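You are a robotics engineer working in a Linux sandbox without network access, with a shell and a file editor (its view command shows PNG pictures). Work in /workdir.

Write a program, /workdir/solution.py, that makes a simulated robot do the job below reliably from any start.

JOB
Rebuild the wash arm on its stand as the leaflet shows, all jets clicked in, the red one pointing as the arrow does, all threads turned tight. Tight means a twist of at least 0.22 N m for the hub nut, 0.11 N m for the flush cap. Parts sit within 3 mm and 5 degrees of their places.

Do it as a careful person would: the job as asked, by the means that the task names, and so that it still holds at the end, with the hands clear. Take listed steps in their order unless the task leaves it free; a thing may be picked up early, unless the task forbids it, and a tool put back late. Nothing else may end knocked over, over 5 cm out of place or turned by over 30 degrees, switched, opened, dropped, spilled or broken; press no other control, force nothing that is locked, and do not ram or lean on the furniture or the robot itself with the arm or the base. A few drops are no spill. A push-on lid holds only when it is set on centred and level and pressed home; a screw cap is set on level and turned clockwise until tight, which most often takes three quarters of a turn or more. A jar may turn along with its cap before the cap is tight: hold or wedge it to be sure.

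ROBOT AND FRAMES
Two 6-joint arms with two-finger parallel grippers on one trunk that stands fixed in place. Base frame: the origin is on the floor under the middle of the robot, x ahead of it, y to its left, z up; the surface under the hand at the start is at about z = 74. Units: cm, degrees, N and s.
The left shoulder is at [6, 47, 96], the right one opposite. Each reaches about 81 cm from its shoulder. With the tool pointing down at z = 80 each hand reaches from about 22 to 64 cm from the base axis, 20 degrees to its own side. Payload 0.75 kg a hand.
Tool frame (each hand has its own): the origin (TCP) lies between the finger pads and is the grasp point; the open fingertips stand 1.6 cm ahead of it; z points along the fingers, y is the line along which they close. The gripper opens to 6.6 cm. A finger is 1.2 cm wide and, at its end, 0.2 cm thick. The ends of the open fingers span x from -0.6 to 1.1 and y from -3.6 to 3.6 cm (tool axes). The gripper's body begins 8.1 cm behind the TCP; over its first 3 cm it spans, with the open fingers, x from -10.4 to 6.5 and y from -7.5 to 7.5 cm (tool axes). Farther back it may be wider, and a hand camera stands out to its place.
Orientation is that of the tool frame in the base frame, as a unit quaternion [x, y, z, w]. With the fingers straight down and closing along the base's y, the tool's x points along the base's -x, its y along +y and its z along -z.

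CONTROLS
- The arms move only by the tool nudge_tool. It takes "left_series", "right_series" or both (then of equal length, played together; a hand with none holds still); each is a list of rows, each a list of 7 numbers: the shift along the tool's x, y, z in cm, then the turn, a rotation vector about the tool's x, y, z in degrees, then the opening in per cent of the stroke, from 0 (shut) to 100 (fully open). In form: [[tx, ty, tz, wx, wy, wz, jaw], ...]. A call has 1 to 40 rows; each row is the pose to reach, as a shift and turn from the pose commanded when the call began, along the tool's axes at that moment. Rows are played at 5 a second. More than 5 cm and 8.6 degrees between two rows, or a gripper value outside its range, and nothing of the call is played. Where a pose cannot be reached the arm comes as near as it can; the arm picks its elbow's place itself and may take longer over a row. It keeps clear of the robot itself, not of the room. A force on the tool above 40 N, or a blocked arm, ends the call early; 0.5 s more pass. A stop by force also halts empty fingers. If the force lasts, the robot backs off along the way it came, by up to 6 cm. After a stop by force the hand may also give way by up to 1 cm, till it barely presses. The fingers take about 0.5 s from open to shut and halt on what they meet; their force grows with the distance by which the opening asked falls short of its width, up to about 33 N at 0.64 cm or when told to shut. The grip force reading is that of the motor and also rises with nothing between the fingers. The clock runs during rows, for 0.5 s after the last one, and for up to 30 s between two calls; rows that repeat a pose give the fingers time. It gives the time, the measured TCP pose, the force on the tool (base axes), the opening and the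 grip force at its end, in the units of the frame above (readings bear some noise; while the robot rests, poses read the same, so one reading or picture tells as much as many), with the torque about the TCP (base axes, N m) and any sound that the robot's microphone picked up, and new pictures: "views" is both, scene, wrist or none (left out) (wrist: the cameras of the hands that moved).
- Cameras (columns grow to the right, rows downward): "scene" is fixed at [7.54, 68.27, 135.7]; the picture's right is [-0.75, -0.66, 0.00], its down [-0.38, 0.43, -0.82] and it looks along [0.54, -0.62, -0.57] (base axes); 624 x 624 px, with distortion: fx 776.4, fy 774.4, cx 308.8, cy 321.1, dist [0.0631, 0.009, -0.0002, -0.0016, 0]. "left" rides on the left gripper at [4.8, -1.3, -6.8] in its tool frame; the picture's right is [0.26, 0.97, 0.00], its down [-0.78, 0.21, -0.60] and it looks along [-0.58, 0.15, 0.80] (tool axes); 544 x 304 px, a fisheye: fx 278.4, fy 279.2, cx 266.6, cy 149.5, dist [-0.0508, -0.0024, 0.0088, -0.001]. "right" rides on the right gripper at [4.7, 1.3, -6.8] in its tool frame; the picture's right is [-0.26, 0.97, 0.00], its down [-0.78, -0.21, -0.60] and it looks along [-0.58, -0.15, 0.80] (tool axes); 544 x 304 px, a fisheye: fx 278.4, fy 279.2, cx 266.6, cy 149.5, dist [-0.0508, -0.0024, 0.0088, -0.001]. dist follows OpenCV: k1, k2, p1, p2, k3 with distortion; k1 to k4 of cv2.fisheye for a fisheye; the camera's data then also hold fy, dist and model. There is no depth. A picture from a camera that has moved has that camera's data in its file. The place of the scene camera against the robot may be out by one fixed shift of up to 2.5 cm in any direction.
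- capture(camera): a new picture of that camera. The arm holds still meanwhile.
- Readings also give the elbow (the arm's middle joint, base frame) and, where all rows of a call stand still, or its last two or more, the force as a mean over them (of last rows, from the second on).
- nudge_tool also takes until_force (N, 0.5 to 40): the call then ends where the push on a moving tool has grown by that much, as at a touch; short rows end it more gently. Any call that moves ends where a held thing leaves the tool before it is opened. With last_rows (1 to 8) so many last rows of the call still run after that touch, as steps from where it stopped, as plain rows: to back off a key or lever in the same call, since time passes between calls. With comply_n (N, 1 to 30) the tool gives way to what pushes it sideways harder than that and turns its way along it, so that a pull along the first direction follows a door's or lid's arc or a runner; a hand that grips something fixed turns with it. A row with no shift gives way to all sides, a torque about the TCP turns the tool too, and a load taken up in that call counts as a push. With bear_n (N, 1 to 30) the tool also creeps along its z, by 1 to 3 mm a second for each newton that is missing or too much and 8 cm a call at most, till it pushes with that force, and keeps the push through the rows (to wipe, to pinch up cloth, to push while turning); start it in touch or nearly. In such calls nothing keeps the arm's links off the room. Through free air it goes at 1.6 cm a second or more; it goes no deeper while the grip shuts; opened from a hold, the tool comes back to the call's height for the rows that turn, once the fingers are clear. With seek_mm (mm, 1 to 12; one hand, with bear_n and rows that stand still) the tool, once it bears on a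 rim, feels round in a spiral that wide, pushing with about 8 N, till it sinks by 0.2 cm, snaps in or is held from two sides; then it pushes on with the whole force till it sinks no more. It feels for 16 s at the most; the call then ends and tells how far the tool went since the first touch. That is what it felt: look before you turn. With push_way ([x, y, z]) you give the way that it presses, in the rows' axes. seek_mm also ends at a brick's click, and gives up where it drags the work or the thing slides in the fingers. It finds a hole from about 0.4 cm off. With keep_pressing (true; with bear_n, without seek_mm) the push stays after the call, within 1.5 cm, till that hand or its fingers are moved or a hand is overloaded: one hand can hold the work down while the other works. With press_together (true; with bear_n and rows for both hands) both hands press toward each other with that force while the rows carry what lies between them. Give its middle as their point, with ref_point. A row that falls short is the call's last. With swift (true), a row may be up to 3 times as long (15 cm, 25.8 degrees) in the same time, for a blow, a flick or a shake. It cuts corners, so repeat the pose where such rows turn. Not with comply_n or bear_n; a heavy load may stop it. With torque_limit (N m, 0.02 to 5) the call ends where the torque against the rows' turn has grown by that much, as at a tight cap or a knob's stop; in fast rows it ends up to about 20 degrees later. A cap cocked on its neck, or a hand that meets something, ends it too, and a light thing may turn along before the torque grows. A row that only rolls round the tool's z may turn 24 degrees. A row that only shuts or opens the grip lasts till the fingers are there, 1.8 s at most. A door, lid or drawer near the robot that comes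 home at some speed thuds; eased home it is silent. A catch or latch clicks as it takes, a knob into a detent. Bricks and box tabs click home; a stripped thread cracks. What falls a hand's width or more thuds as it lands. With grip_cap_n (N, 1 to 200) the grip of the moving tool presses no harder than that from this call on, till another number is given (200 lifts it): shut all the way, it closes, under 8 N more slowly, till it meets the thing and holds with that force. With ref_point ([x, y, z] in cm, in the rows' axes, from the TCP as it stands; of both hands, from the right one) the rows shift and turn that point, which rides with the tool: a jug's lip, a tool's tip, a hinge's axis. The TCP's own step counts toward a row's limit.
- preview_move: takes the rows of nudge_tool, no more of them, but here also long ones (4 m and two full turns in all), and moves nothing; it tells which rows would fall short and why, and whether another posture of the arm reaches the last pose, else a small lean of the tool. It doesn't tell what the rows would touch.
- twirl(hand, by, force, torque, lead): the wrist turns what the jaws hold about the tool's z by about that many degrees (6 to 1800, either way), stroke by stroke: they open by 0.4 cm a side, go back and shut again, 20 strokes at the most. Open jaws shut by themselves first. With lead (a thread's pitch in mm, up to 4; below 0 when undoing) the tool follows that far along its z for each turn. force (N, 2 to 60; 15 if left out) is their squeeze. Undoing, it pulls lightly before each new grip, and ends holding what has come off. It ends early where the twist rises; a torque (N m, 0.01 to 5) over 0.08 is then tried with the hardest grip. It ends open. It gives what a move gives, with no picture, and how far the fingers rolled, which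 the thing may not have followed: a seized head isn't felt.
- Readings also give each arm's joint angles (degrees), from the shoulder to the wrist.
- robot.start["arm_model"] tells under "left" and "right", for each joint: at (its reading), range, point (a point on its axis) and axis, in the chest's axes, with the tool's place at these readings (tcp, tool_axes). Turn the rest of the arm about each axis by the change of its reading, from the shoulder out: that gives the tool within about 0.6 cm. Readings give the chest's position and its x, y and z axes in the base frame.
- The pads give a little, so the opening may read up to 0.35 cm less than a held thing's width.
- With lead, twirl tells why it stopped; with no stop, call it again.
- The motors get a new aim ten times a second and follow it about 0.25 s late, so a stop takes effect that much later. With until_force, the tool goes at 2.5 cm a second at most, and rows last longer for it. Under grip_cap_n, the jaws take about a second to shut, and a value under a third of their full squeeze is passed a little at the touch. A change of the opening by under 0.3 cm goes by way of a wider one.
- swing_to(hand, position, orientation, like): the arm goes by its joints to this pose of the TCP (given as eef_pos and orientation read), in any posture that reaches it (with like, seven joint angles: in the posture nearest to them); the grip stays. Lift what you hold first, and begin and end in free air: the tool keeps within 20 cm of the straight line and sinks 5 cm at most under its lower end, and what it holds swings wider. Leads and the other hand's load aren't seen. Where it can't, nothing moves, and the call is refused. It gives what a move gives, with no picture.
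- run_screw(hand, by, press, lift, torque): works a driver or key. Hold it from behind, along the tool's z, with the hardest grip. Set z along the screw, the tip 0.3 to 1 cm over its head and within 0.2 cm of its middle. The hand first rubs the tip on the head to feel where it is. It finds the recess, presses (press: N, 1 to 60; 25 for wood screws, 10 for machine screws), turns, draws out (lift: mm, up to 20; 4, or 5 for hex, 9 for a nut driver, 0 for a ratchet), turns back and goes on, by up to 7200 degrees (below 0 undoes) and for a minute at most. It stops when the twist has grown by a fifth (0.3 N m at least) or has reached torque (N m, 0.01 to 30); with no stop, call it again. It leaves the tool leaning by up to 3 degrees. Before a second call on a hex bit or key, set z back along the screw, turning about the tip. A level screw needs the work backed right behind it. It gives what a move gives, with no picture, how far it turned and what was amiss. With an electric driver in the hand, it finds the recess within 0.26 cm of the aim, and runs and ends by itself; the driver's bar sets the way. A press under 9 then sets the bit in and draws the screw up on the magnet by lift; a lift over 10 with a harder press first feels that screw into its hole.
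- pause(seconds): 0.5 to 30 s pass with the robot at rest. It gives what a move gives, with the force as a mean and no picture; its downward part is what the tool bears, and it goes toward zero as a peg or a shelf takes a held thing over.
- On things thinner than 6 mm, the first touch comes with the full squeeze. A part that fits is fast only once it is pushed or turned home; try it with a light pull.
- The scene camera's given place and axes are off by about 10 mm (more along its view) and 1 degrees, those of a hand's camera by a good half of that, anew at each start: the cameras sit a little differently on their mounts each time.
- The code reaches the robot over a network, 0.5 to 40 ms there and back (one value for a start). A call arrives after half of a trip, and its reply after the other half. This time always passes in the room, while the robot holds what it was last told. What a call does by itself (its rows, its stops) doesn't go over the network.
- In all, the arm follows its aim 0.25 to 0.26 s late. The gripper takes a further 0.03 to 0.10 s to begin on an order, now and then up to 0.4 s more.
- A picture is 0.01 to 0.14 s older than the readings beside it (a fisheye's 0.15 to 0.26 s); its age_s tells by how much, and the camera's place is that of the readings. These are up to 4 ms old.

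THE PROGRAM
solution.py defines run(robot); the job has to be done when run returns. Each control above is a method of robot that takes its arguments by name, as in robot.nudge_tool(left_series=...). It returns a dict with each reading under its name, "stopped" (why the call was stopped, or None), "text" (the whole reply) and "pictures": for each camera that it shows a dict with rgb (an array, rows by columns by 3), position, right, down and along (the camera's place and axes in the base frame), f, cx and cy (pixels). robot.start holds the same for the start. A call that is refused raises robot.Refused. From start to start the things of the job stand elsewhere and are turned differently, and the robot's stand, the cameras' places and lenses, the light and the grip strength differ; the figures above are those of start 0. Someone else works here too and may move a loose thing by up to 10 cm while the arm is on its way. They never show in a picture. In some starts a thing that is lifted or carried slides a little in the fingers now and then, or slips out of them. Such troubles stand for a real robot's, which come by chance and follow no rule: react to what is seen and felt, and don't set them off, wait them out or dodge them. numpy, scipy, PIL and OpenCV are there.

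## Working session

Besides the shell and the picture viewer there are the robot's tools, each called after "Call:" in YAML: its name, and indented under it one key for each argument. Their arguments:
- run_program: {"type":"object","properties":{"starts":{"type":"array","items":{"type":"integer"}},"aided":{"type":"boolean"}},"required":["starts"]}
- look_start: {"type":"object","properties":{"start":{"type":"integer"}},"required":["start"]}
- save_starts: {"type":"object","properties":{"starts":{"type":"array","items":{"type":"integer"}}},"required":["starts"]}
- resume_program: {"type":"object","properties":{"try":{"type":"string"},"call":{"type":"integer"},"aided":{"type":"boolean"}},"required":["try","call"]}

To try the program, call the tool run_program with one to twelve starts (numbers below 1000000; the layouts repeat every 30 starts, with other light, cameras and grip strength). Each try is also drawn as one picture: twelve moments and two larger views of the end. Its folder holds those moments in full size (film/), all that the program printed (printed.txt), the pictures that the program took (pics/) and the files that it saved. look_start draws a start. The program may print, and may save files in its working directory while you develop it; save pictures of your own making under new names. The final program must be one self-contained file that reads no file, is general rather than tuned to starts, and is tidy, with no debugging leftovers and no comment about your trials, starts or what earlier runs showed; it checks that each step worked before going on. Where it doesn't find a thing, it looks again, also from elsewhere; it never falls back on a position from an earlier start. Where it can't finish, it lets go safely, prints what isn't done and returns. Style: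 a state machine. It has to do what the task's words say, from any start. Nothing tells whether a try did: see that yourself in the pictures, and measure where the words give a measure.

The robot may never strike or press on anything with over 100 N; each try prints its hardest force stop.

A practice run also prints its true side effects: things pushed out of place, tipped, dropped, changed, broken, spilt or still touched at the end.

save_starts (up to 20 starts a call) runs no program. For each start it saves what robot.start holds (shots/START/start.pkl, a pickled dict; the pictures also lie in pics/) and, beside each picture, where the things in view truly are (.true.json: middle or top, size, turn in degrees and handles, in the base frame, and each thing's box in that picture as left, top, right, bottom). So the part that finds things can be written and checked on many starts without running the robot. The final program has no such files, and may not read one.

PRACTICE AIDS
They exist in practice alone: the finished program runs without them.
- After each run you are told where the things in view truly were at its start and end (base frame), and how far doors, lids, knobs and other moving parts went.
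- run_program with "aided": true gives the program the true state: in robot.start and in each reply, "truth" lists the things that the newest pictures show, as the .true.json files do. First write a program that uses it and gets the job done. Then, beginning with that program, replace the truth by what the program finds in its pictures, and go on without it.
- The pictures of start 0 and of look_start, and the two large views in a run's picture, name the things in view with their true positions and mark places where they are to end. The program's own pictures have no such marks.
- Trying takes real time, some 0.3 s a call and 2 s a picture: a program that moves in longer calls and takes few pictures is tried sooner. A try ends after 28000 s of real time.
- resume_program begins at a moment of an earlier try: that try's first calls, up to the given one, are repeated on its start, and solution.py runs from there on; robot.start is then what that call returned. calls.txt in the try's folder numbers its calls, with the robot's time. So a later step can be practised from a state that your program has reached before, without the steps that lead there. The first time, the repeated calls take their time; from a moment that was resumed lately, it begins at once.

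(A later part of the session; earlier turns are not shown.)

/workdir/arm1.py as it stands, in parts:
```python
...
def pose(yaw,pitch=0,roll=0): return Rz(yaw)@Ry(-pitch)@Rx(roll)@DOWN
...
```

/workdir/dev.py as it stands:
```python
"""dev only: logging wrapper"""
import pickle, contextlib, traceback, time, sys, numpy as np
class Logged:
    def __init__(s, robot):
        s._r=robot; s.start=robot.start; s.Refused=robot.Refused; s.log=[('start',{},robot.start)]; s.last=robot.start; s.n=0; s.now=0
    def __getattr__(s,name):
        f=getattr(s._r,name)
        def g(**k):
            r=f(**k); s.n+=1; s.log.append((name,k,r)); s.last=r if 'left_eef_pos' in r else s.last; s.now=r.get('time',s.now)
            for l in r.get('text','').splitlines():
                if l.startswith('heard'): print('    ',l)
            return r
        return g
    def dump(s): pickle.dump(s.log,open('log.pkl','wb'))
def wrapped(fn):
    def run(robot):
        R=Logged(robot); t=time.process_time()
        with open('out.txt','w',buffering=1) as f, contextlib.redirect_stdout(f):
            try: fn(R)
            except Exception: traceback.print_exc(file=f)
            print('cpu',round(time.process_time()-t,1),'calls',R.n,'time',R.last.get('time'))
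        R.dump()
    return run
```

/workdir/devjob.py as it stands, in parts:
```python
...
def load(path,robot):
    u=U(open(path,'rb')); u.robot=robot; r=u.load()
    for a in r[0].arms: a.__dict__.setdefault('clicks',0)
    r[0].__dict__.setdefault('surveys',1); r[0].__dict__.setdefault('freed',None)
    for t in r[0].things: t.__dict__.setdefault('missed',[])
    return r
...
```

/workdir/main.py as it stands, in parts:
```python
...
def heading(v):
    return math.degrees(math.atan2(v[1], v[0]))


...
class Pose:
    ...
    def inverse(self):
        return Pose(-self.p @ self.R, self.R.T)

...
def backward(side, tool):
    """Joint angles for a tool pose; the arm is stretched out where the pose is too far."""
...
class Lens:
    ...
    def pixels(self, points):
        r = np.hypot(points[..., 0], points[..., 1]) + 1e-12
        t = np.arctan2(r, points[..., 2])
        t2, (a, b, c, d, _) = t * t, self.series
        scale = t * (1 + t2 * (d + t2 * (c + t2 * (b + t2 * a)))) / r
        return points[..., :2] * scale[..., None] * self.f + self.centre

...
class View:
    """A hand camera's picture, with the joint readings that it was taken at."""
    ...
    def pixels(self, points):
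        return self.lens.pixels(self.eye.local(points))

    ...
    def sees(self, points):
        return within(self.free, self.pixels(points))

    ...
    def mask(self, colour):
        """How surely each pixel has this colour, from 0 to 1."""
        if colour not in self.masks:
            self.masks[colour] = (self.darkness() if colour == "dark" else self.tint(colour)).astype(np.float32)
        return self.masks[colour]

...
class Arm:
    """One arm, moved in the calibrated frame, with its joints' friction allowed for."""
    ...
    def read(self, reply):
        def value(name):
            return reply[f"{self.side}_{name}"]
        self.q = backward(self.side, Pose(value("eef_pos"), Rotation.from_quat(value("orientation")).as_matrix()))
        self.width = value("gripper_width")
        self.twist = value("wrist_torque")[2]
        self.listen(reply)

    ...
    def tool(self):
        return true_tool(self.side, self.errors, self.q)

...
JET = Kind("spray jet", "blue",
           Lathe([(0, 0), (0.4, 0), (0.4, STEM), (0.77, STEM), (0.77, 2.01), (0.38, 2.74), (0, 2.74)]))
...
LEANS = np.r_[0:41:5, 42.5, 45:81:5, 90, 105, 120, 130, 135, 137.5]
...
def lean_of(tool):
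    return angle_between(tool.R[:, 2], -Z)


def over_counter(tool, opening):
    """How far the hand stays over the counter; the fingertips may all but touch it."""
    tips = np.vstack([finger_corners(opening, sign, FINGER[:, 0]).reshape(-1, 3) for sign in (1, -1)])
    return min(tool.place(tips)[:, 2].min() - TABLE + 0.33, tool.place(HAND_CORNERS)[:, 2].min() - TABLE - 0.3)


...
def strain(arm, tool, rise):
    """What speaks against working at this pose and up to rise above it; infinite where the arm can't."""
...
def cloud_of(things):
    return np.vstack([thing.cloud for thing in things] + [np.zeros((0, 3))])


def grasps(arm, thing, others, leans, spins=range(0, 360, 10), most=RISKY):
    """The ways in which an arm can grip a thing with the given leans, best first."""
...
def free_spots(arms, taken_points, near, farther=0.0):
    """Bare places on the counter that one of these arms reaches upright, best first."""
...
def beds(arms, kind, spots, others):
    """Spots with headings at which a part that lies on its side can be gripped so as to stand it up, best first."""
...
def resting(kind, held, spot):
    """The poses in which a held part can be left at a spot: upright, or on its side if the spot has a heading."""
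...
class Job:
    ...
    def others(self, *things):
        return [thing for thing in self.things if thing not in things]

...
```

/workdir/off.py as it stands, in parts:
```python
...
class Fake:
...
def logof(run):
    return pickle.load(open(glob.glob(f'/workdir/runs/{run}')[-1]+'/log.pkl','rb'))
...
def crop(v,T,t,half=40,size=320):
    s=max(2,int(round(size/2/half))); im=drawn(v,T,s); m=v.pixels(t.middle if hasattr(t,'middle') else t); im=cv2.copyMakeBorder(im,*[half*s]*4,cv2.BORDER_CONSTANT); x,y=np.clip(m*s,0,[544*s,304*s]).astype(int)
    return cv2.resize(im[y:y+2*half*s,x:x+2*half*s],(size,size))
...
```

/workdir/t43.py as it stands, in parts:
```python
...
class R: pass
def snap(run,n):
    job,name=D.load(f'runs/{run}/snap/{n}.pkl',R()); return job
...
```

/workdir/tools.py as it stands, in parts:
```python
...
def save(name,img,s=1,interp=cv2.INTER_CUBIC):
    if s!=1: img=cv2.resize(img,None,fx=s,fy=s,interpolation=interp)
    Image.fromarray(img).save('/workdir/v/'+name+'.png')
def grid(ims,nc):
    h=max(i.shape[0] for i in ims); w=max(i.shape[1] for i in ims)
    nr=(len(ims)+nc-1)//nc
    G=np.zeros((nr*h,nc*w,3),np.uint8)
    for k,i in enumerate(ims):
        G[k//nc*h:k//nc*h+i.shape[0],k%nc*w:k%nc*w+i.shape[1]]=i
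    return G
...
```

```bash
cd /workdir; for d in runs/038_*; do echo "== $d $(grep -c 'heard: snap' $d/out.txt)"; grep -n "^[a-zA-Z]\|heard: [^s]\|Error\|\] press_home" $d/out.txt | cut -c1-170; done
```

```text
== runs/038_start181 6
642:cpu 161.4 calls 1010 time 1815.9
== runs/038_start186 6
600:cpu 147.6 calls 941 time 1689.6
== runs/038_start187 6
68:wash arm, pick: the left arm was stopped: stopped in row 4 (left hand): the held thing left the tool; the commanded pose is now the measured one
375:[606 t=1110.4] press_home spray jet -4.5 r 08:40:53
550:cpu 135.1 calls 840 time 1509.0
== runs/038_start190 4
295:spray jet, pick: the spray jet isn't where it was
454:spray jet, plan_clearing: the spray jet can't be gripped where it is
465:spray jet, plan_clearing: the spray jet can't be gripped where it is
476:spray jet, plan_clearing: the spray jet can't be gripped where it is
487:spray jet, plan_clearing: the spray jet can't be gripped where it is
498:spray jet, plan_clearing: the spray jet can't be gripped where it is
509:spray jet, plan_clearing: the spray jet can't be gripped where it is
520:spray jet, plan_clearing: the spray jet can't be gripped where it is
525:cpu 461.4 calls 746 time 1578.8
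== runs/038_start191 6
103:bearing bush, pick: the bearing bush isn't where it was
623:cpu 149.2 calls 967 time 1732.6
== runs/038_start196 6
680:cpu 145.2 calls 977 time 1635.5
== runs/038_start198 0
54:bearing bush, pick: the bearing bush isn't where it was
152:thrust washer, insert: the place is out of the left arm's reach
355:flush cap, pick: the flush cap isn't where it was
420:flush cap, search: the stand or the flush cap is nowhere to be seen
439:flush cap, search: the stand or the flush cap is nowhere to be seen
458:flush cap, search: the stand or the flush cap is nowhere to be seen
477:flush cap, search: the stand or the flush cap is nowhere to be seen
496:flush cap, search: the stand or the flush cap is nowhere to be seen
515:flush cap, search: the stand or the flush cap is nowhere to be seen
534:flush cap, search: the stand or the flush cap is nowhere to be seen
553:cpu 182.7 calls 1165 time 2059.9
== runs/038_start200 7
387:flush cap, pick: the flush cap isn't where it was
643:[972 t=1616.1] press_home spray jet 4.5 r 08:49:25
677:     heard: pop
684:[1026 t=1705.9] press_home spray jet 7.5 r 08:50:40
743:cpu 150.1 calls 1102 time 1853.0
== runs/038_start202 8
603:     heard: pop
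612:drive jet, check: the drive jet doesn't sit
634:     heard: pop
675:cpu 183.1 calls 1039 time 1849.8
== runs/038_start203 6
37:bearing bush, drag: the stand isn't where it was
603:cpu 162.3 calls 901 time 1663.4
== runs/038_start207 6
598:cpu 146.8 calls 920 time 1636.9
== runs/038_start209 6
581:cpu 148.4 calls 896 time 1568.6
```

```bash
cd /workdir; sed -n 1,20p runs/038_start190/out.txt | cut -c1-150; echo ...; sed -n 280,320p runs/038_start190/out.txt | cut -c1-170; echo ...; grep -n "plan \|shift" runs/038_start190/out.txt | cut -c1-170; sed -n 440,470p runs/038_start190/out.txt | cut -c1-170
```

```text
[0 t=0] survey bearing bush 0.0 l 08:22:05
    stand [38.76 -6.89 78.61] tilt 0 yaw -157 0.67
    arm board [57.18 20.36 74.58] tilt 0 yaw 1 0.58
    jet board [ 51.51 -41.    74.84] tilt 0 yaw 0 0.64
    wash arm [47.28 17.32 76.96] tilt 5 yaw -4 0.68
    hub nut [57.45 26.15 75.77] tilt 1 yaw -1 0.83
    thrust washer [43.06 35.51 74.36] tilt 0 yaw 12 0.80
    flush cap [ 47.28 -56.45  75.02] tilt 0 yaw -40 0.85
    flush cap [ 34.22 -27.32  75.01] tilt 0 yaw 2 0.76
    spray jet [ 51.01 -29.38  75.36] tilt 0 yaw -26 0.77
    spray jet [ 59.93 -23.18  75.37] tilt 0 yaw -10 0.75
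    spray jet [ 42.   -37.22  76.15] tilt 1 yaw 4 0.73
    spray jet [ 53.35 -34.02  76.02] tilt 0 yaw -27 0.73
    spray jet [ 57.38 -48.81  76.01] tilt 0 yaw 1 0.71
    drive jet [ 46.   -25.6   75.34] tilt 0 yaw -2 0.87
    bearing bush [ 60.98 -13.14  75.43] tilt 0 yaw -5 0.72
[76 t=116.8] choose bearing bush 0.0 r 08:28:04
[76 t=116.8] plan_fitting bearing bush 0.0 r 08:28:04
[76 t=116.8] plan_clearing bearing bush 0.0 r 08:28:04
    plan right bearing bush [ 60.98 -13.14  75.43] tilt 0 lean 25 cost 10.1 open 3.3 q [ 29.  57.  58.  10.  41. 158.] put_down 2 cpu 2.3
...
    play {'torque_limit': 0.12} None q6 149 Tz 0.01 w 2.51 [ 50.83 -12.31  82.2 ]
    grip 4.02 -> 4.01 [ 50.82 -12.29  82.26] 
    grip 0.00 -> 2.59 [ 50.58 -12.09  82.24] 
    play {'torque_limit': 0.12} stopped in row 17 (right hand): the torque grew by the amount asked; the commanded pose is now the measured one q6 -21 Tz -0.26 w 2.57 [ 5
    step q6 -21.4 Tz 0.16 w 2.57
    step q6 -19.8 Tz 0.29 w 2.55
    grip 4.82 -> 4.86 [ 51.08 -11.79  82.19] 
[478 t=929.2] check flush cap 14.3 r 08:39:54
    #481 stand 0.44 d [ 0.03  0.07 -0.09] z 73.95 dyaw -1.0 tilt 0.0
    #481 on seat flush cap 14.32 0.80 [-0.08  0.02  0.23] tilt 0.8 yaw 0.0
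[481 t=932.6] choose flush cap 14.3 r 08:39:56
[481 t=932.6] plan_fitting spray jet -10.5 r 08:39:56
    plan right spray jet [ 51.01 -29.38  75.36] tilt 0 lean 0 cost 0.1 open 3.2 q [ 22.  42.  85.  -0.  54. -63.] insert  cpu 2.2
[481 t=932.6] pick spray jet -10.5 r 08:39:59
    #484 part 0.14/0.00 d [0. 0. 0.] tilt 0.0
spray jet, pick: the spray jet isn't where it was
[484 t=939.2] recover spray jet -10.5 r 08:40:02
    grip 4.26 -> 4.24 [ 51.49 -28.83  83.94] 
[487 t=943.8] choose spray jet -10.5 r 08:40:04
[487 t=943.8] look_again spray jet -10.5 r 08:40:04
    inspect 2
    stand [ 37.94 -17.88  78.56] tilt 0 yaw 24 0.67
    spray jet [ 55.27 -26.73  75.23] tilt 180 yaw 23 0.77
[493 t=956.8] choose spray jet -10.5 r 08:40:12
[493 t=956.8] plan_fitting spray jet -10.5 r 08:40:12
    plan right spray jet [ 53.35 -34.02  76.02] tilt 0 lean 0 cost 0.6 open 3.2 q [15. 42. 82. -0. 56.  2.] insert  cpu 1.9
[493 t=956.8] pick spray jet -10.5 r 08:40:14
    #496 part 0.59/0.63 d [0.   0.04 0.  ] tilt 0.4
    land n3 miss [-0.12 -0.   -0.11]
    #502 part 0.57/0.69 d [-0.03 -0.01  0.  ] tilt 0.4
    sink miss [-0.09 -0.06 -0.04]
    grip 0.00 -> 1.45 [ 53.7  -33.86  77.3 ] 
    #506 held 0.32/0.55 [0.45 0.01 2.65] d [0.08 0.01 0.  ] [-1.2 -0.2 -0.1]
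    #509 held 0.27/0.62 [0.43 0.02 2.65] d [-0.02  0.01 -0.  ] [-0.3 -0.8  0.1]
[509 t=978.9] insert spray jet -10.5 r 08:40:29
    #512 held 0.24/0.59 [0.43 0.02 2.66] d [ 0.   -0.    0.01] [0.3 0.1 0.2]
    #512 stand 0.66 d [ 0.15 -0.38 -0.15] z 73.85 dyaw 0.9 tilt 0.5
    land n3 miss [ 0.01  0.02 -0.01]
    #518 held 0.24/0.55 [0.43 0.01 2.65] d [-0.01 -0.   -0.  ] [ 0.2 -0.2  0.1]
    #518 stand 0.59 d [-0.02 -0.04  0.12] z 73.97 dyaw 0.1 tilt 0.4
    sink miss [0.04 0.02 0.08]
...
20:    plan right bearing bush [ 60.98 -13.14  75.43] tilt 0 lean 25 cost 10.1 open 3.3 q [ 29.  57.  58.  10.  41. 158.] put_down 2 cpu 2.3
39:    plan right bearing bush [ 46.   -16.5   75.45] tilt 0 lean 0 cost 2.0 open 3.3 q [  38.   44.   79.   -0.   57. -102.] insert  cpu 3.5
73:    plan left wash arm [47.28 17.32 76.96] tilt 5 lean 35 cost 21.0 open 6.0 q [-24.  54.  63. -30.  80. -48.] insert  cpu 3.6
95:    plan left thrust washer [43.06 35.51 74.36] tilt 0 lean 15 cost 5.9 open 4.7 q [-25.  28. 118.  27.  31.  90.] insert  cpu 2.7
124:    plan left hub nut [57.41 26.13 75.75] tilt 1 lean 0 cost 2.0 open 4.9 q [-22.  56.  55.   0.  69.  26.] put_down 2 cpu 2.8
143:    plan right hub nut [28.    1.5  74.95] tilt 0 lean 0 cost 1.3 open 4.9 q [65. 50. 68.  0. 61. 95.] insert  cpu 0.5
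195:    plan right flush cap [ 34.22 -27.32  75.01] tilt 0 lean 0 cost 1.2 open 4.3 q [  35.   24.  122.   -0.   34. -106.] insert  cpu 0.4
242:    shift [ -1. -12.   0.]
257:    plan right flush cap [ 47.28 -56.45  75.02] tilt 0 lean 0 cost 24.8 open 4.3 q [ -12.   33.  103.   -0.   44. -103.] insert  cpu 0.1
292:    plan right spray jet [ 51.01 -29.38  75.36] tilt 0 lean 0 cost 0.1 open 3.2 q [ 22.  42.  85.  -0.  54. -63.] insert  cpu 2.2
305:    plan right spray jet [ 53.35 -34.02  76.02] tilt 0 lean 0 cost 0.6 open 3.2 q [15. 42. 82. -0. 56.  2.] insert  cpu 1.9
337:    plan right spray jet [ 41.98 -37.2   76.17] tilt 1 lean 0 cost 0.8 open 3.2 q [ 15.  25. 115.   1.  39.   1.] insert  cpu 1.1
376:    plan right spray jet [ 57.38 -48.81  76.01] tilt 0 lean 0 cost 0.7 open 3.2 q [-2. 46. 74. -0. 60. -3.] insert  cpu 0.9
410:    plan right spray jet [ 59.93 -23.18  75.37] tilt 0 lean 0 cost 3.9 open 3.2 q [  24.   64.   40.   -0.   76. -156.] insert  cpu 0.8
438:    shift [-4.76  3.65  0.  ]
    #667 stand 0.74 d [-0.08 -0.02  0.03] z 74.03 dyaw -0.1 tilt 0.4
    land n2 miss [-0.06 -0.01 -0.06]
    #672 stand 0.66 d [ 0.   -0.01 -0.03] z 74.00 dyaw -0.0 tilt 0.4
    sink miss [-0.01 -0.08  0.  ]
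    grip 0.00 -> 4.38 [ 38.3  -18.04  80.67] snap
    grip 6.54 -> 6.54 [ 33.34 -13.86  80.87] snap
[679 t=1245.1] choose spray jet 7.5 r 08:44:40
[679 t=1245.1] look_again spray jet 7.5 r 08:44:40
    inspect 3
    stand [ 33.11 -13.9   78.58] tilt 0 yaw 26 0.67
    wash arm [ 33.11 -13.9   79.84] tilt 0 yaw 26 0.68
[688 t=1260.2] choose spray jet 7.5 r 08:44:50
[688 t=1260.2] plan_fitting spray jet 7.5 r 08:44:50
[688 t=1260.2] plan_clearing spray jet 7.5 r 08:44:50
spray jet, plan_clearing: the spray jet can't be gripped where it is
[688 t=1260.2] recover spray jet 7.5 r 08:46:35
    grip 6.60 -> 6.54 [ 35.88 -23.71  93.36] snap
[691 t=1294.4] choose spray jet 7.5 r 08:46:48
[691 t=1294.4] look_again spray jet 7.5 r 08:46:48
    inspect 2
    stand [ 33.11 -13.9   78.58] tilt 0 yaw 26 0.67
    spray jet [ 55.24 -26.74  75.22] tilt 180 yaw -25 0.77
[697 t=1307.7] choose spray jet 7.5 r 08:46:56
[697 t=1307.7] plan_fitting spray jet 7.5 r 08:46:56
[697 t=1307.7] plan_clearing spray jet 7.5 r 08:46:56
spray jet, plan_clearing: the spray jet can't be gripped where it is
[697 t=1307.7] recover spray jet 7.5 r 08:48:05
    grip 6.60 -> 6.54 [ 52.31 -30.51  82.68] snap
[700 t=1342.0] choose spray jet 7.5 r 08:48:17
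[700 t=1342.0] look_again spray jet 7.5 r 08:48:17
    inspect 2
```

```bash
cd /workdir; sed -n 1,18p runs/038_start198/out.txt | cut -c1-150; echo ...; sed -n 125,175p runs/038_start198/out.txt | cut -c1-170; echo ...;  sed -n 340,425p runs/038_start198/out.txt | cut -c1-170; ls runs/038_start198/dbg | tail -20
```

```text
[0 t=0] survey bearing bush 0.0 l 08:22:27
    stand [43.82 -4.31 78.63] tilt 0 yaw 0 0.62
    arm board [55.75 30.14 74.57] tilt 0 yaw -4 0.71
    jet board [ 51.85 -31.21  74.84] tilt 0 yaw -0 0.60
    wash arm [41.26 17.92 75.56] tilt 1 yaw -21 0.71
    hub nut [57.58 36.08 75.59] tilt 0 yaw 0 0.87
    thrust washer [66.67 28.28 75.  ] tilt 0 yaw -7 0.76
    flush cap [ 57.84 -11.09  75.01] tilt 0 yaw 12 0.75
    spray jet [ 47.14 -17.66  75.37] tilt 0 yaw 7 0.75
    spray jet [ 44.16 -13.44  75.36] tilt 0 yaw 7 0.73
    spray jet [ 54.12 -31.55  76.02] tilt 0 yaw 7 0.70
    spray jet [ 62.89 -30.79  75.36] tilt 0 yaw 8 0.67
    spray jet [ 49.47 -43.05  75.37] tilt 0 yaw -4 0.67
    drive jet [ 36.17 -39.34  75.34] tilt 0 yaw -108 0.80
    bearing bush [40.43  5.67 75.41] tilt 0 yaw 2 0.73
[76 t=117.0] choose bearing bush 0.0 r 08:28:33
    shift [-3. -1.  0.]
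[76 t=117.0] drag bearing bush 0.0 r 08:28:33
...
    #249 part 0.56/0.80 d [0.   0.02 0.  ] tilt 0.8
    land n2 miss [-0.03  0.04  0.  ]
    #253 part 0.55/0.83 d [-0.02 -0.08 -0.  ] tilt 0.7
    sink miss [-0.03 -0.07  0.03]
    grip 0.00 -> 2.87 [66.17 28.15 76.35] 
    #257 held 0.48/0.60 [ 0.18 -0.02  1.82] d [ 0.11 -0.02  0.03] [-0.  -1.   0.3]
    #260 held 0.59/0.60 [ 0.23 -0.02  1.77] d [ 0.05 -0.   -0.05] [-0.8  2.7 -0.3]
[260 t=457.9] insert thrust washer 0.0 l 08:32:43
    #264 held 0.61/0.65 [ 0.29 -0.01  1.66] d [ 0.06  0.01 -0.11] [ 0.1  2.9 -0.1]
    #264 stand 0.64 d [-0.03 -0.03  0.08] z 74.08 dyaw 0.0 tilt 0.1
    land n4 miss [ 0.04  0.06 -0.03]
    #271 held 0.63/0.65 [ 0.3  -0.01  1.64] d [ 0.01  0.01 -0.02] [-0.3  0.8 -0. ]
    #271 stand 0.63 d [-0.02 -0.02 -0.  ] z 74.07 dyaw -0.1 tilt 0.1
    sink miss [-0.1   0.19 -0.42]
    land n4 miss [ 0.08 -0.07  0.24]
    #279 held 0.63/0.65 [ 0.3  -0.    1.66] d [-0.    0.    0.01] [-0.2 -0.2 -0.1]
    #279 stand 0.61 d [ 0.05 -0.01  0.01] z 74.09 dyaw 0.0 tilt 0.2
    land n4 miss [ 0.01 -0.09 -0.09]
    #285 held 0.58/0.63 [0.3  0.   1.67] d [0.   0.01 0.01] [-0.4  0.2 -0.1]
    #285 stand 0.63 d [-0.01  0.   -0.  ] z 74.08 dyaw 0.0 tilt 0.2
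    land n4 miss [-0.05  0.12  0.14]
    #291 held 0.61/0.63 [0.31 0.01 1.64] d [ 0.01  0.01 -0.03] [0.4 0.7 0.1]
    #291 stand 0.63 d [-0.    0.03  0.  ] z 74.08 dyaw -0.0 tilt 0.2
    land n4 miss [-0.19 -0.02 -0.49]
    #297 held 0.59/0.64 [0.33 0.01 1.63] d [ 0.01 -0.   -0.01] [ 0.1  1.2 -0.1]
    #297 stand 0.62 d [ 0.01 -0.01 -0.  ] z 74.08 dyaw 0.0 tilt 0.1
    sink miss [-0.28  0.14 -0.88]
thrust washer, insert: the place is out of the left arm's reach
[299 t=520.7] recover thrust washer 0.0 l 08:33:35
[301 t=523.4] put_down thrust washer 0.0 l 08:33:37
    #305 held 0.42/0.64 [0.11 0.02 2.17] d [-0.06 -0.01  0.26] [-0.1 -1.4  0.1]
    land n1 miss [ 0.07 -0.01  0.2 ]
    sink miss [ 0.07  0.05 -0.05]
    grip 5.24 -> 5.22 [33.67  5.66 75.94] 
[310 t=542.1] choose thrust washer 0.0 l 08:33:50
[310 t=542.1] plan_fitting thrust washer 0.0 l 08:33:50
    plan right thrust washer [34.    6.   74.36] tilt 0 lean 5 cost 6.0 open 4.7 q [ 61.  62.  46.   2.  67. 161.] insert  cpu 6.6
[310 t=542.1] pick thrust washer 0.0 l 08:33:57
    #314 part 0.68/0.78 d [-0.04  0.03  0.  ] tilt 0.4
    land n3 miss [-0.04  0.04 -0.22]
    #320 part 0.49/0.80 d [ 0.04 -0.02  0.  ] tilt 0.5
    sink miss [-0.04 -0.14 -0.19]
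    grip 0.00 -> 2.87 [33.94  5.65 75.85] 
    #324 held 0.48/0.50 [0.24 0.03 1.88] d [0.07 0.03 0.01] [ 1.3 -0.6 -0.8]
    #327 held 0.60/0.65 [0.28 0.02 1.8 ] d [ 0.04 -0.   -0.07] [-0.9  2.3  0.3]
[327 t=578.5] insert thrust washer 0.0 r 08:34:17
    #330 held 0.60/0.63 [0.29 0.03 1.78] d [ 0.01  0.   -0.02] [-0.3  0.5  0. ]
    #330 stand 0.61 d [0.03 0.04 0.01] z 74.09 dyaw -0.1 tilt 0.3
    land n4 miss [ 0.   -0.04  0.2 ]
    #337 held 0.58/0.60 [0.29 0.02 1.78] d [ 0.   -0.   -0.01] [-0.4  0.2 -0. ]
    #337 stand 0.63 d [-0.01 -0.02  0.01] z 74.10 dyaw 0.0 tilt 0.2
...
    sink miss [ 0.07  0.03 -0.12]
    grip 0.00 -> 4.35 [ 39.69 -16.17  80.89] 
    play {} stopped in row 3 (right hand): the held thing left the tool; the commanded pose is now the measured one q6 41 Tz -0.04 w 0.00 [ 29.6  -10.78  81.67]
    grip 6.54 -> 6.61 [ 29.58 -10.8   81.78] 
[588 t=1082.4] choose flush cap -14.3 r 08:41:25
[588 t=1082.4] look_again flush cap -14.3 r 08:41:25
    inspect 3
    stand [ 36.36 -12.56  78.57] tilt 0 yaw -179 0.62
    wash arm [ 36.36 -12.56  79.83] tilt 0 yaw -179 0.71
[597 t=1097.0] choose flush cap -14.3 r 08:41:34
[597 t=1097.0] plan_fitting flush cap -14.3 r 08:41:34
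[597 t=1097.0] plan_clearing flush cap -14.3 r 08:41:34
    plan right flush cap [ 57.84 -11.09  75.01] tilt 0 lean 15 cost 8.4 open 4.3 q [  37.   62.   46.   -7.   58. -152.] put_down 2 cpu 1.2
[597 t=1097.0] pick flush cap -14.3 r 08:41:36
    #600 part 0.69/0.11 d [0. 0. 0.] tilt 0.0
flush cap, pick: the flush cap isn't where it was
[600 t=1103.6] recover flush cap -14.3 r 08:41:40
    grip 5.28 -> 5.29 [ 56.96 -11.49  81.45] 
[603 t=1108.1] choose flush cap -14.3 r 08:41:42
[603 t=1108.1] look_again flush cap -14.3 r 08:41:42
    inspect 2
    stand [ 36.36 -12.56  78.57] tilt 0 yaw -179 0.62
    flush cap [ 57.86 -11.11  75.02] tilt 0 yaw -8 0.75
[609 t=1122.1] choose flush cap -14.3 r 08:41:50
[609 t=1122.1] plan_fitting flush cap -14.3 r 08:41:50
[609 t=1122.1] plan_clearing flush cap -14.3 r 08:41:50
    plan right flush cap [ 57.86 -11.11  75.02] tilt 0 lean 15 cost 20.5 open 4.3 q [  37.   62.   46.   -8.   58. -151.] put_down 2 cpu 1.1
[609 t=1122.1] pick flush cap -14.3 r 08:41:52
    #612 part 0.67/0.15 d [-0.05 -0.01  0.  ] tilt 0.1
    land n3 miss [-0.07 -0.07 -0.07]
    #618 part 0.67/0.55 d [ 0.01 -0.04  0.  ] tilt 0.3
    sink miss [ 0.06 -0.02  0.35]
    land n1 miss [ 0.   -0.02  0.  ]
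    #623 part 0.68/0.62 d [ 0.01 -0.    0.  ] tilt 0.5
    sink miss [-0.01 -0.05 -0.17]
    grip 0.00 -> 2.56 [ 57.3  -11.24  76.15] 
    #627 held 0.51/0.61 [ 0.1  -0.    2.26] d [ 0.15 -0.    0.04] [ 0.1 -1.1  0.1]
    #630 held 0.51/0.61 [ 0.1  -0.01  2.26] d [ 0. -0.  0.] [-0.1  0.2 -0.1]
[630 t=1150.7] put_down flush cap -14.3 r 08:42:10
    #634 held 0.55/0.61 [ 0.17 -0.    2.18] d [ 0.07  0.   -0.08] [0.7 2.1 0.4]
    land n2 miss [-0.05 -0.01 -0.23]
    sink miss [ 0.02  0.08 -0.35]
    grip 4.82 -> 4.80 [28.73 -1.37 76.35] 
[640 t=1170.7] choose flush cap -14.3 r 08:42:24
[640 t=1170.7] plan_fitting flush cap -14.3 r 08:42:24
    plan right flush cap [28.   -1.5  75.02] tilt 0 lean 0 cost 1.1 open 4.3 q [64. 46. 78. -0. 57. 64.] insert  cpu 0.3
[640 t=1170.7] pick flush cap -14.3 r 08:42:24
    #643 part 0.74/0.10 d [0.2  0.22 0.  ] tilt 0.3
    land n2 miss [-0.07  0.02 -0.11]
    #648 part 0.69/0.59 d [-0.01 -0.03  0.  ] tilt 0.5
    sink miss [-0.06 -0.18 -0.18]
    grip 0.00 -> 2.49 [28.62 -1.12 76.3 ] 
    #652 held 0.62/0.66 [ 0.43 -0.    2.3 ] d [-0. -0. -0.] [0.7 0.1 0.1]
    #655 held 0.66/0.68 [ 0.43 -0.01  2.31] d [-0. -0.  0.] [ 0.1 -0.1 -0. ]
[655 t=1188.2] insert flush cap -14.3 r 08:42:38
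    #659 held 0.60/0.61 [ 0.38 -0.02  2.31] d [-0.05 -0.01  0.01] [ 0.4 -2.2 -0. ]
    #659 stand 0.69 d [ 0.02 -0.07 -0.05] z 73.96 dyaw -0.4 tilt 0.3
    land n4 miss [0.33 0.25 0.26]
    #666 held 0.58/0.58 [ 0.38 -0.01  2.33] d [-0.01  0.01  0.01] [-0.1 -0.2  0. ]
    #666 stand 0.63 d [ 0.02 -0.02  0.15] z 74.11 dyaw 0.1 tilt 0.3
    land n4 miss [ 0.01 -0.    0.06]
    #672 held 0.52/0.57 [ 0.37 -0.01  2.34] d [-0.    0.    0.01] [ 0.  -0.1  0. ]
    #672 stand 0.65 d [-0.04  0.02 -0.01] z 74.10 dyaw -0.0 tilt 0.5
    sink miss [-0.07  0.    0.05]
[673 t=1218.5] screw flush cap -14.3 r 08:43:07
    play {'torque_limit': 0.12} None q6 148 Tz 0.05 w 2.49 [ 50.62 -12.83  82.58]
    grip 4.02 -> 3.96 [ 50.58 -12.84  82.73] 
    grip 0.00 -> 2.57 [ 50.33 -12.41  82.66] 
    play {'torque_limit': 0.12} None q6 149 Tz 0.07 w 2.51 [ 50.63 -12.77  82.4 ]
    grip 4.02 -> 4.00 [ 50.66 -12.72  82.62] 
    grip 0.00 -> 2.56 [ 50.31 -12.34  82.71] 
    play {'torque_limit': 0.12} stopped in row 19 (right hand): the torque grew by the amount asked; the commanded pose is now the measured one q6 -11 Tz -0.16 w 2.48 [ 5
    step q6 -10.6 Tz 0.25 w 2.48
    step q6 -10.3 Tz 0.42 w 2.48
    grip 4.82 -> 4.79 [ 51.04 -11.91  82.71] 
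[692 t=1275.6] check flush cap -14.3 r 08:43:59
    #695 stand 0.43 d [ 0.06  0.13 -0.1 ] z 74.00 dyaw -0.1 tilt 0.0
    #695 on seat flush cap -14.32 0.69 [ 0.02 -0.02  0.03] tilt 0.3 yaw 0.0
[695 t=1279.0] choose flush cap -14.3 r 08:44:03
[695 t=1279.0] search flush cap 14.3 r 08:44:03
flush cap, search: the stand or the flush cap is nowhere to be seen
    stand [ 36.42 -12.4   78.56] tilt 0 yaw -180 0.62
    arm board [55.75 30.14 74.57] tilt 0 yaw -4 0.71
    jet board [ 51.85 -31.21  74.84] tilt 0 yaw -0 0.60
    wash arm [ 36.42 -12.4   79.83] tilt 0 yaw -180 0.71
    hub nut [ 36.42 -12.4   82.8 ] tilt 0 yaw -180 0.87
0574_stand.jpg
0580_stand.jpg
0600_part.jpg
0612_part.jpg
0618_part.jpg
0623_part.jpg
0627_held.jpg
0630_held.jpg
0634_held.jpg
0643_part.jpg
0648_part.jpg
0652_held.jpg
0655_held.jpg
0659_held.jpg
0659_stand.jpg
0666_held.jpg
0666_stand.jpg
0672_held.jpg
0672_stand.jpg
0695_stand.jpg
```

```bash
cd /workdir; cat sh2.py; ls runs/038_start190/pics | sed -n 1,5p; ls runs/038_start190/pics | wc -l; cat > t50.py <<'E'
import sys; from off import *
import devjob as DJ
def upto(run,n0,n1,snapn):
    L=logof(run); R=Fake(L[0][2]); A={s:M.Arm(R,s) for s in M.SIGN}; V=[]
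    J,_=DJ.load(f'runs/{run}/snap/{snapn}.pkl',None)
    for a in J.arms: A[a.side].errors=a.errors
    for i,(name,k,r) in enumerate(L[:n1+1]):
        if name=='capture':
            if i>=n0: a=A[k['camera']]; V.append(M.View(a,r['pictures'][a.side]))
        elif 'left_eef_pos' in r:
            for a in A.values(): a.read(r)
    return J,V
if __name__=='__main__':
    J,V=upto('038_start190',487,493,493); t=[t for t in J.things if t.pose.tilt>170][0]
    ims=[crop(v,[],t,40,320) for v in V]+[crop(v,[t],t,40,320) for v in V]
    J,V=upto('038_start198',0,76,76); p=np.array([40.2,-26.3,75.5])
    W=[v for v in V if v.sees(p)]; ims+=[crop(v,[],p,40,320) for v in W][:8]
    save('a',grid(ims,4))
E
python3 t50.py
```

```text
import sys,glob,cv2
from tools import grid,save
ims=[]
for a in sys.argv[1:]:
    run,n=a.split('#'); d=glob.glob(f'runs/{run}')[-1]
    f=sorted(glob.glob(f'{d}/dbg/{int(n):04d}_*'))[-1]; im=cv2.imread(f)[...,::-1].copy()
    im=cv2.resize(im,None,fx=.75,fy=.75,interpolation=cv2.INTER_AREA); cv2.putText(im,a[-9:],(5,25),0,.8,(255,255,0),2); ims.append(im)
save('a',grid(ims,2))
000_left.json
000_left.png
000_right.json
000_right.png
000_scene.json
304
```

View /workdir/v/a.png

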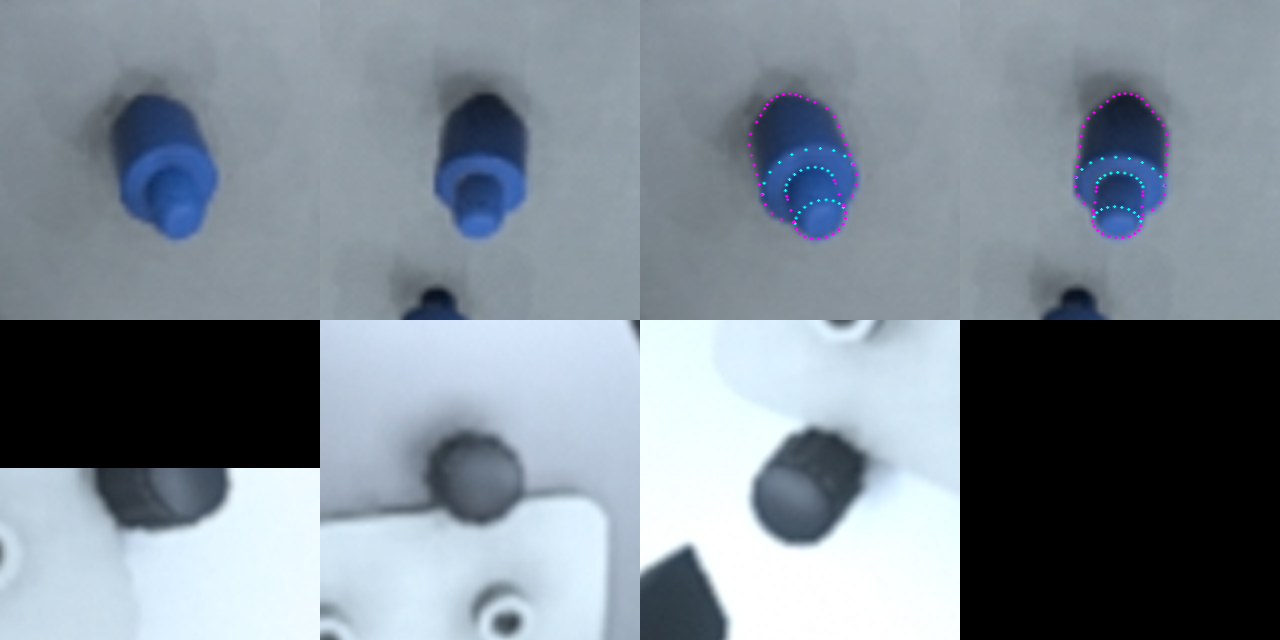

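```bash
cd /workdir; cat src/b_camera.py | sed -n 36,142p; cat > t51.py <<'E'
from t43 import *
J=snap('038_start190',697); J.doubted=set(); part=J.part; print(part.middle,part.pose.tilt)
for arm in J.arms:
    for lean in LEANS:
        for sg in (1,-1):
            for g in itertools.islice(grasps(arm,part,J.others(part),[sg*lean]),2): print(arm.side,sg*lean,round(g.cost),round(heading(g.tool.R[:,2])))
taken_points = np.r_[cloud_of(J.others(part)), J.ground]
sp=free_spots(J.arms,taken_points,part.middle); B=beds(J.arms,JET,sp[:30],J.others(part)); print(len(sp),len(B),B[:8])
for lean in (135,-135,130,-130):
  for g in itertools.islice(grasps(J.arms[1],part,J.others(part),[lean]),1):
    for b in B[:8]:
        pose=resting(JET,g.held,b)[0]; tool=pose@g.held.inverse(); print(lean,b,round(lean_of(tool)),backward('right',tool).round(),strain(g.arm,tool,3.5),over_counter(tool,2.5))
E
python3 t51.py
```

```text
        r = np.hypot(xy[..., 0], xy[..., 1]) + 1e-12
        t = r
        for _ in range(8):
            t = r / np.polyval(self.series, t * t)
        return np.concatenate([xy * (np.sin(t) / r)[..., None], np.cos(t)[..., None]], -1)


def fill_hull(mask, pixels, value=1):
    hull = cv2.convexHull(np.round(np.clip(pixels, -2000, 2000) * 8).astype(np.int32))
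    cv2.fillConvexPoly(mask, hull, value, cv2.LINE_8, 3)


def grow(mask, by):
    disc = cv2.getStructuringElement(cv2.MORPH_ELLIPSE, (2 * by + 1, 2 * by + 1))
    return cv2.dilate(mask.astype(np.uint8), disc) > 0


def sample(image, pixels, how=cv2.INTER_LINEAR):
    """The image's values at an array of pixels of shape (rows, columns, 2)."""
    return cv2.remap(image, pixels.astype(np.float32), None, how, borderMode=cv2.BORDER_REPLICATE)


def within(mask, pixels):
    """Whether each pixel lies on the mask; those off the picture don't."""
    u = np.round(pixels).astype(int)
    on = (u >= 0).all(-1) & (u[..., 0] < mask.shape[1]) & (u[..., 1] < mask.shape[0])
    u[~on] = 0
    return on & mask[u[..., 1], u[..., 0]]


def ramp(values, low, high):
    return np.clip((values - low) / (high - low), 0, 1)


# A colour's direction in the plane of (red - green, green - blue), and the strengths between which it sets in.
COLOURS = {"blue": (-0.45, -0.89, 0.28, 0.37), "navy": (-0.45, -0.89, 0.08, 0.14), "green": (-0.83, 0.55, 0.15, 0.3),
           "red": (1.0, 0.02, 0.18, 0.34), "yellow": (0.32, 0.95, 0.18, 0.36)}


class View:
    """A hand camera's picture, with the joint readings that it was taken at."""

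    def __init__(self, arm, picture):
        self.arm, self.width, self.lens = arm, arm.width, Lens(picture)
        self.rgb, self.masks = picture["rgb"].astype(np.float32), {}
        u, _, v = np.linalg.svd(np.array([picture["right"], picture["down"], picture["along"]]).T)
        self.q = backward(arm.side, Pose(picture["position"], u @ v) @ camera_mount(arm.side).inverse())
        self.refresh()

    def camera(self, errors):
        return true_tool(self.arm.side, errors, self.q) @ camera_mount(self.arm.side, errors)

    def refresh(self):
        """Works out the camera's pose and the free part of the picture from the arm's calibration."""
        mount = camera_mount(self.arm.side, self.arm.errors)
        self.tool = true_tool(self.arm.side, self.arm.errors, self.q)
        self.eye = self.tool @ mount
        fingers = np.zeros(self.rgb.shape[:2], np.uint8)
        for sign in (1, -1):
            corners = finger_corners(self.width, sign, np.arange(0, 9.7, 0.6))
            corners = np.concatenate([corners, (corners[:, :2] + corners[:, 2:]) / 2], 1)
            sections = self.lens.pixels(mount.local(corners))
            for a, b in zip(sections, sections[1:]):
                fill_hull(fingers, np.r_[a, b])
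        rows, columns = np.indices(fingers.shape)
        radius = np.hypot(columns - self.lens.centre[0], rows - self.lens.centre[1]) / self.lens.f[0]
        self.free = ~grow(fingers, 3) & (radius < 0.96)
        self.free[:3] = self.free[-3:] = self.free[:, :3] = self.free[:, -3:] = False

    def pixels(self, points):
        return self.lens.pixels(self.eye.local(points))

    def rays(self, pixels):
        return self.lens.rays(pixels) @ self.eye.R.T

    def sees(self, points):
        return within(self.free, self.pixels(points))

    def slopes(self):
        """How the camera shifts and turns with each of the arm's errors."""
        moved = [self.camera(self.arm.errors + 0.01 * e) for e in np.eye(len(ERROR_SPREAD))]
        return np.array([np.r_[m.p - self.eye.p, turn_of(m.R @ self.eye.R.T)] for m in moved]).T / 0.01

    def mask(self, colour):
        """How surely each pixel has this colour, from 0 to 1."""
        if colour not in self.masks:
            self.masks[colour] = (self.darkness() if colour == "dark" else self.tint(colour)).astype(np.float32)
        return self.masks[colour]

    def tint(self, colour):
        some = self.rgb[::6, ::6].reshape(-1, 3)
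        grey = some[(some.min(1) > 60) & (some.max(1) < 220) & (np.ptp(some, axis=1) < 0.2 * some.max(1))]
        cast = np.median(np.vstack([grey / grey.mean(1)[:, None], np.ones((30, 3))]), 0)
        r, g, b = cv2.split(cv2.GaussianBlur(self.rgb, (0, 0), 0.6) / cast.astype(np.float32))
        level = np.maximum(np.maximum(r, g), b) + 10
        u, v, low, high = COLOURS[colour]
        along, across = (u * (r - g) + v * (g - b)) / level, (v * (r - g) - u * (g - b)) / level
        return ramp(along, low, high) * (abs(across) < 0.05 + 0.35 * along)

    def darkness(self):
        """Small patches that are much darker than what lies round them, and have no colour."""
        smooth = cv2.GaussianBlur(self.rgb, (0, 0), 0.6)
        level = smooth.max(2)
        size = int(4.0 * self.lens.f[0] / max(self.eye.p[2] - TABLE - 2, 8)) | 1
        ground = cv2.morphologyEx(level, cv2.MORPH_CLOSE, np.ones((size, size), np.uint8))
        ground = np.minimum(np.maximum(ground, 80), 170)
        return ramp(1 - level / ground, 0.15, 0.35) * (level - smooth.min(2) < 8 + 0.15 * level)
[ 55.24 -26.74  75.22] 179.65467358735611
right 130.0 15 -56
right 130.0 18 -66
right 135.0 13 -56
right 135.0 13 -46
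right 137.5 12 -56
right 137.5 12 -46
right -137.5 19 -16
right -137.5 21 -16
66 84 [(np.float64(28.0), np.float64(-3.0), 48), (np.float64(28.0), np.float64(-3.0), 60), (np.float64(28.0), np.float64(16.5), 288), (np.float64(32.5), np.float64(19.5), 276), (np.float64(32.5), np.float64(24.0), 72), (np.float64(32.5), np.float64(28.5), 48), (np.float64(32.5), np.float64(28.5), 60), (np.float64(32.5), np.float64(28.5), 72)]
135 (np.float64(28.0), np.float64(-3.0), 48) 45 [  70.   36.  120. -139.   24.  -23.] inf -0.5074559871437174
135 (np.float64(28.0), np.float64(-3.0), 60) 45 [  65.   35.  121. -171.   22.   -5.] inf -0.5074559871437174
135 (np.float64(28.0), np.float64(16.5), 288) 45 [ 77.  83.  11. -25. 123. -37.] inf -0.5074559871437174
135 (np.float64(32.5), np.float64(19.5), 276) 45 [ 73.  83.  11. -20. 127. -29.] inf -0.5074559871437174
135 (np.float64(32.5), np.float64(24.0), 72) 45 [ 69.  85.  11.   3.  39. 175.] inf -0.5074559871437174
135 (np.float64(32.5), np.float64(28.5), 48) 45 [  76.   84.   11.  -27.   46. -140.] inf -0.5074559871437174
135 (np.float64(32.5), np.float64(28.5), 60) 45 [  73.   84.   11.  -14.   41. -160.] inf -0.5074559871437174
135 (np.float64(32.5), np.float64(28.5), 72) 45 [ 70.  84.  11.   2.  39. 177.] inf -0.5074559871437174
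130 (np.float64(28.0), np.float64(-3.0), 48) 40 [  69.   35.  117. -126.   17.  -36.] inf 0.57928361359909
130 (np.float64(28.0), np.float64(-3.0), 60) 40 [  65.   34.  119. -166.   13.  -10.] inf 0.57928361359909
130 (np.float64(28.0), np.float64(16.5), 288) 40 [ 77.  83.  11. -22. 120. -36.] inf 0.57928361359909
130 (np.float64(32.5), np.float64(19.5), 276) 40 [ 73.  82.  11. -18. 123. -28.] inf 0.57928361359909
130 (np.float64(32.5), np.float64(24.0), 72) 40 [ 69.  84.  11.   3.  45. 176.] inf 0.57928361359909
130 (np.float64(32.5), np.float64(28.5), 48) 40 [  75.   83.   11.  -22.   51. -144.] inf 0.57928361359909
130 (np.float64(32.5), np.float64(28.5), 60) 40 [  73.   83.   11.  -11.   47. -162.] inf 0.57928361359909
130 (np.float64(32.5), np.float64(28.5), 72) 40 [ 70.  83.  11.   1.  46. 178.] inf 0.57928361359909
```

```bash
cd /workdir; cat > t52.py <<'E'
from t50 import *
def mc(v,p,half=40,size=240):
    w=M.View.__new__(M.View); w.__dict__.update(v.__dict__); w.rgb=np.dstack([v.mask('dark')*255]*3); return crop(w,[],p,half,size)
J,V=upto('038_start198',0,76,76); p=np.array([40.2,-26.3,75.5]); q=np.array([57.84,-11.09,75.0])
W=[(v,p) for v in V if v.sees(p)][1:3]+[(v,q) for v in V if v.sees(q)][:2]
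J,V=upto('038_start198',598,613,609); W+=[(V[0],q),(V[-1],q)]
for v,x in W:
    c=np.round(v.pixels(x)).astype(int); print(v.rgb[c[1]-12:c[1]+13:6,c[0]].tolist())
save('a',grid([crop(v,[],x,40,240) for v,x in W]+[mc(v,x) for v,x in W],6))
E
python3 t52.py
```

```text
[[91.0, 102.0, 116.0], [75.0, 88.0, 102.0], [82.0, 95.0, 110.0], [71.0, 81.0, 94.0], [167.0, 186.0, 201.0]]
[[92.0, 108.0, 120.0], [51.0, 62.0, 72.0], [82.0, 95.0, 111.0], [78.0, 92.0, 108.0], [49.0, 65.0, 79.0]]
[[40.0, 43.0, 46.0], [23.0, 25.0, 30.0], [55.0, 58.0, 63.0], [34.0, 37.0, 43.0], [66.0, 70.0, 74.0]]
[[58.0, 61.0, 66.0], [12.0, 15.0, 17.0], [16.0, 17.0, 22.0], [27.0, 29.0, 33.0]]
[[50.0, 58.0, 69.0], [58.0, 67.0, 78.0], [71.0, 81.0, 94.0], [74.0, 85.0, 99.0], [77.0, 90.0, 105.0]]
[[49.0, 57.0, 68.0], [57.0, 64.0, 76.0], [64.0, 73.0, 85.0], [68.0, 78.0, 91.0], [75.0, 89.0, 102.0]]
```

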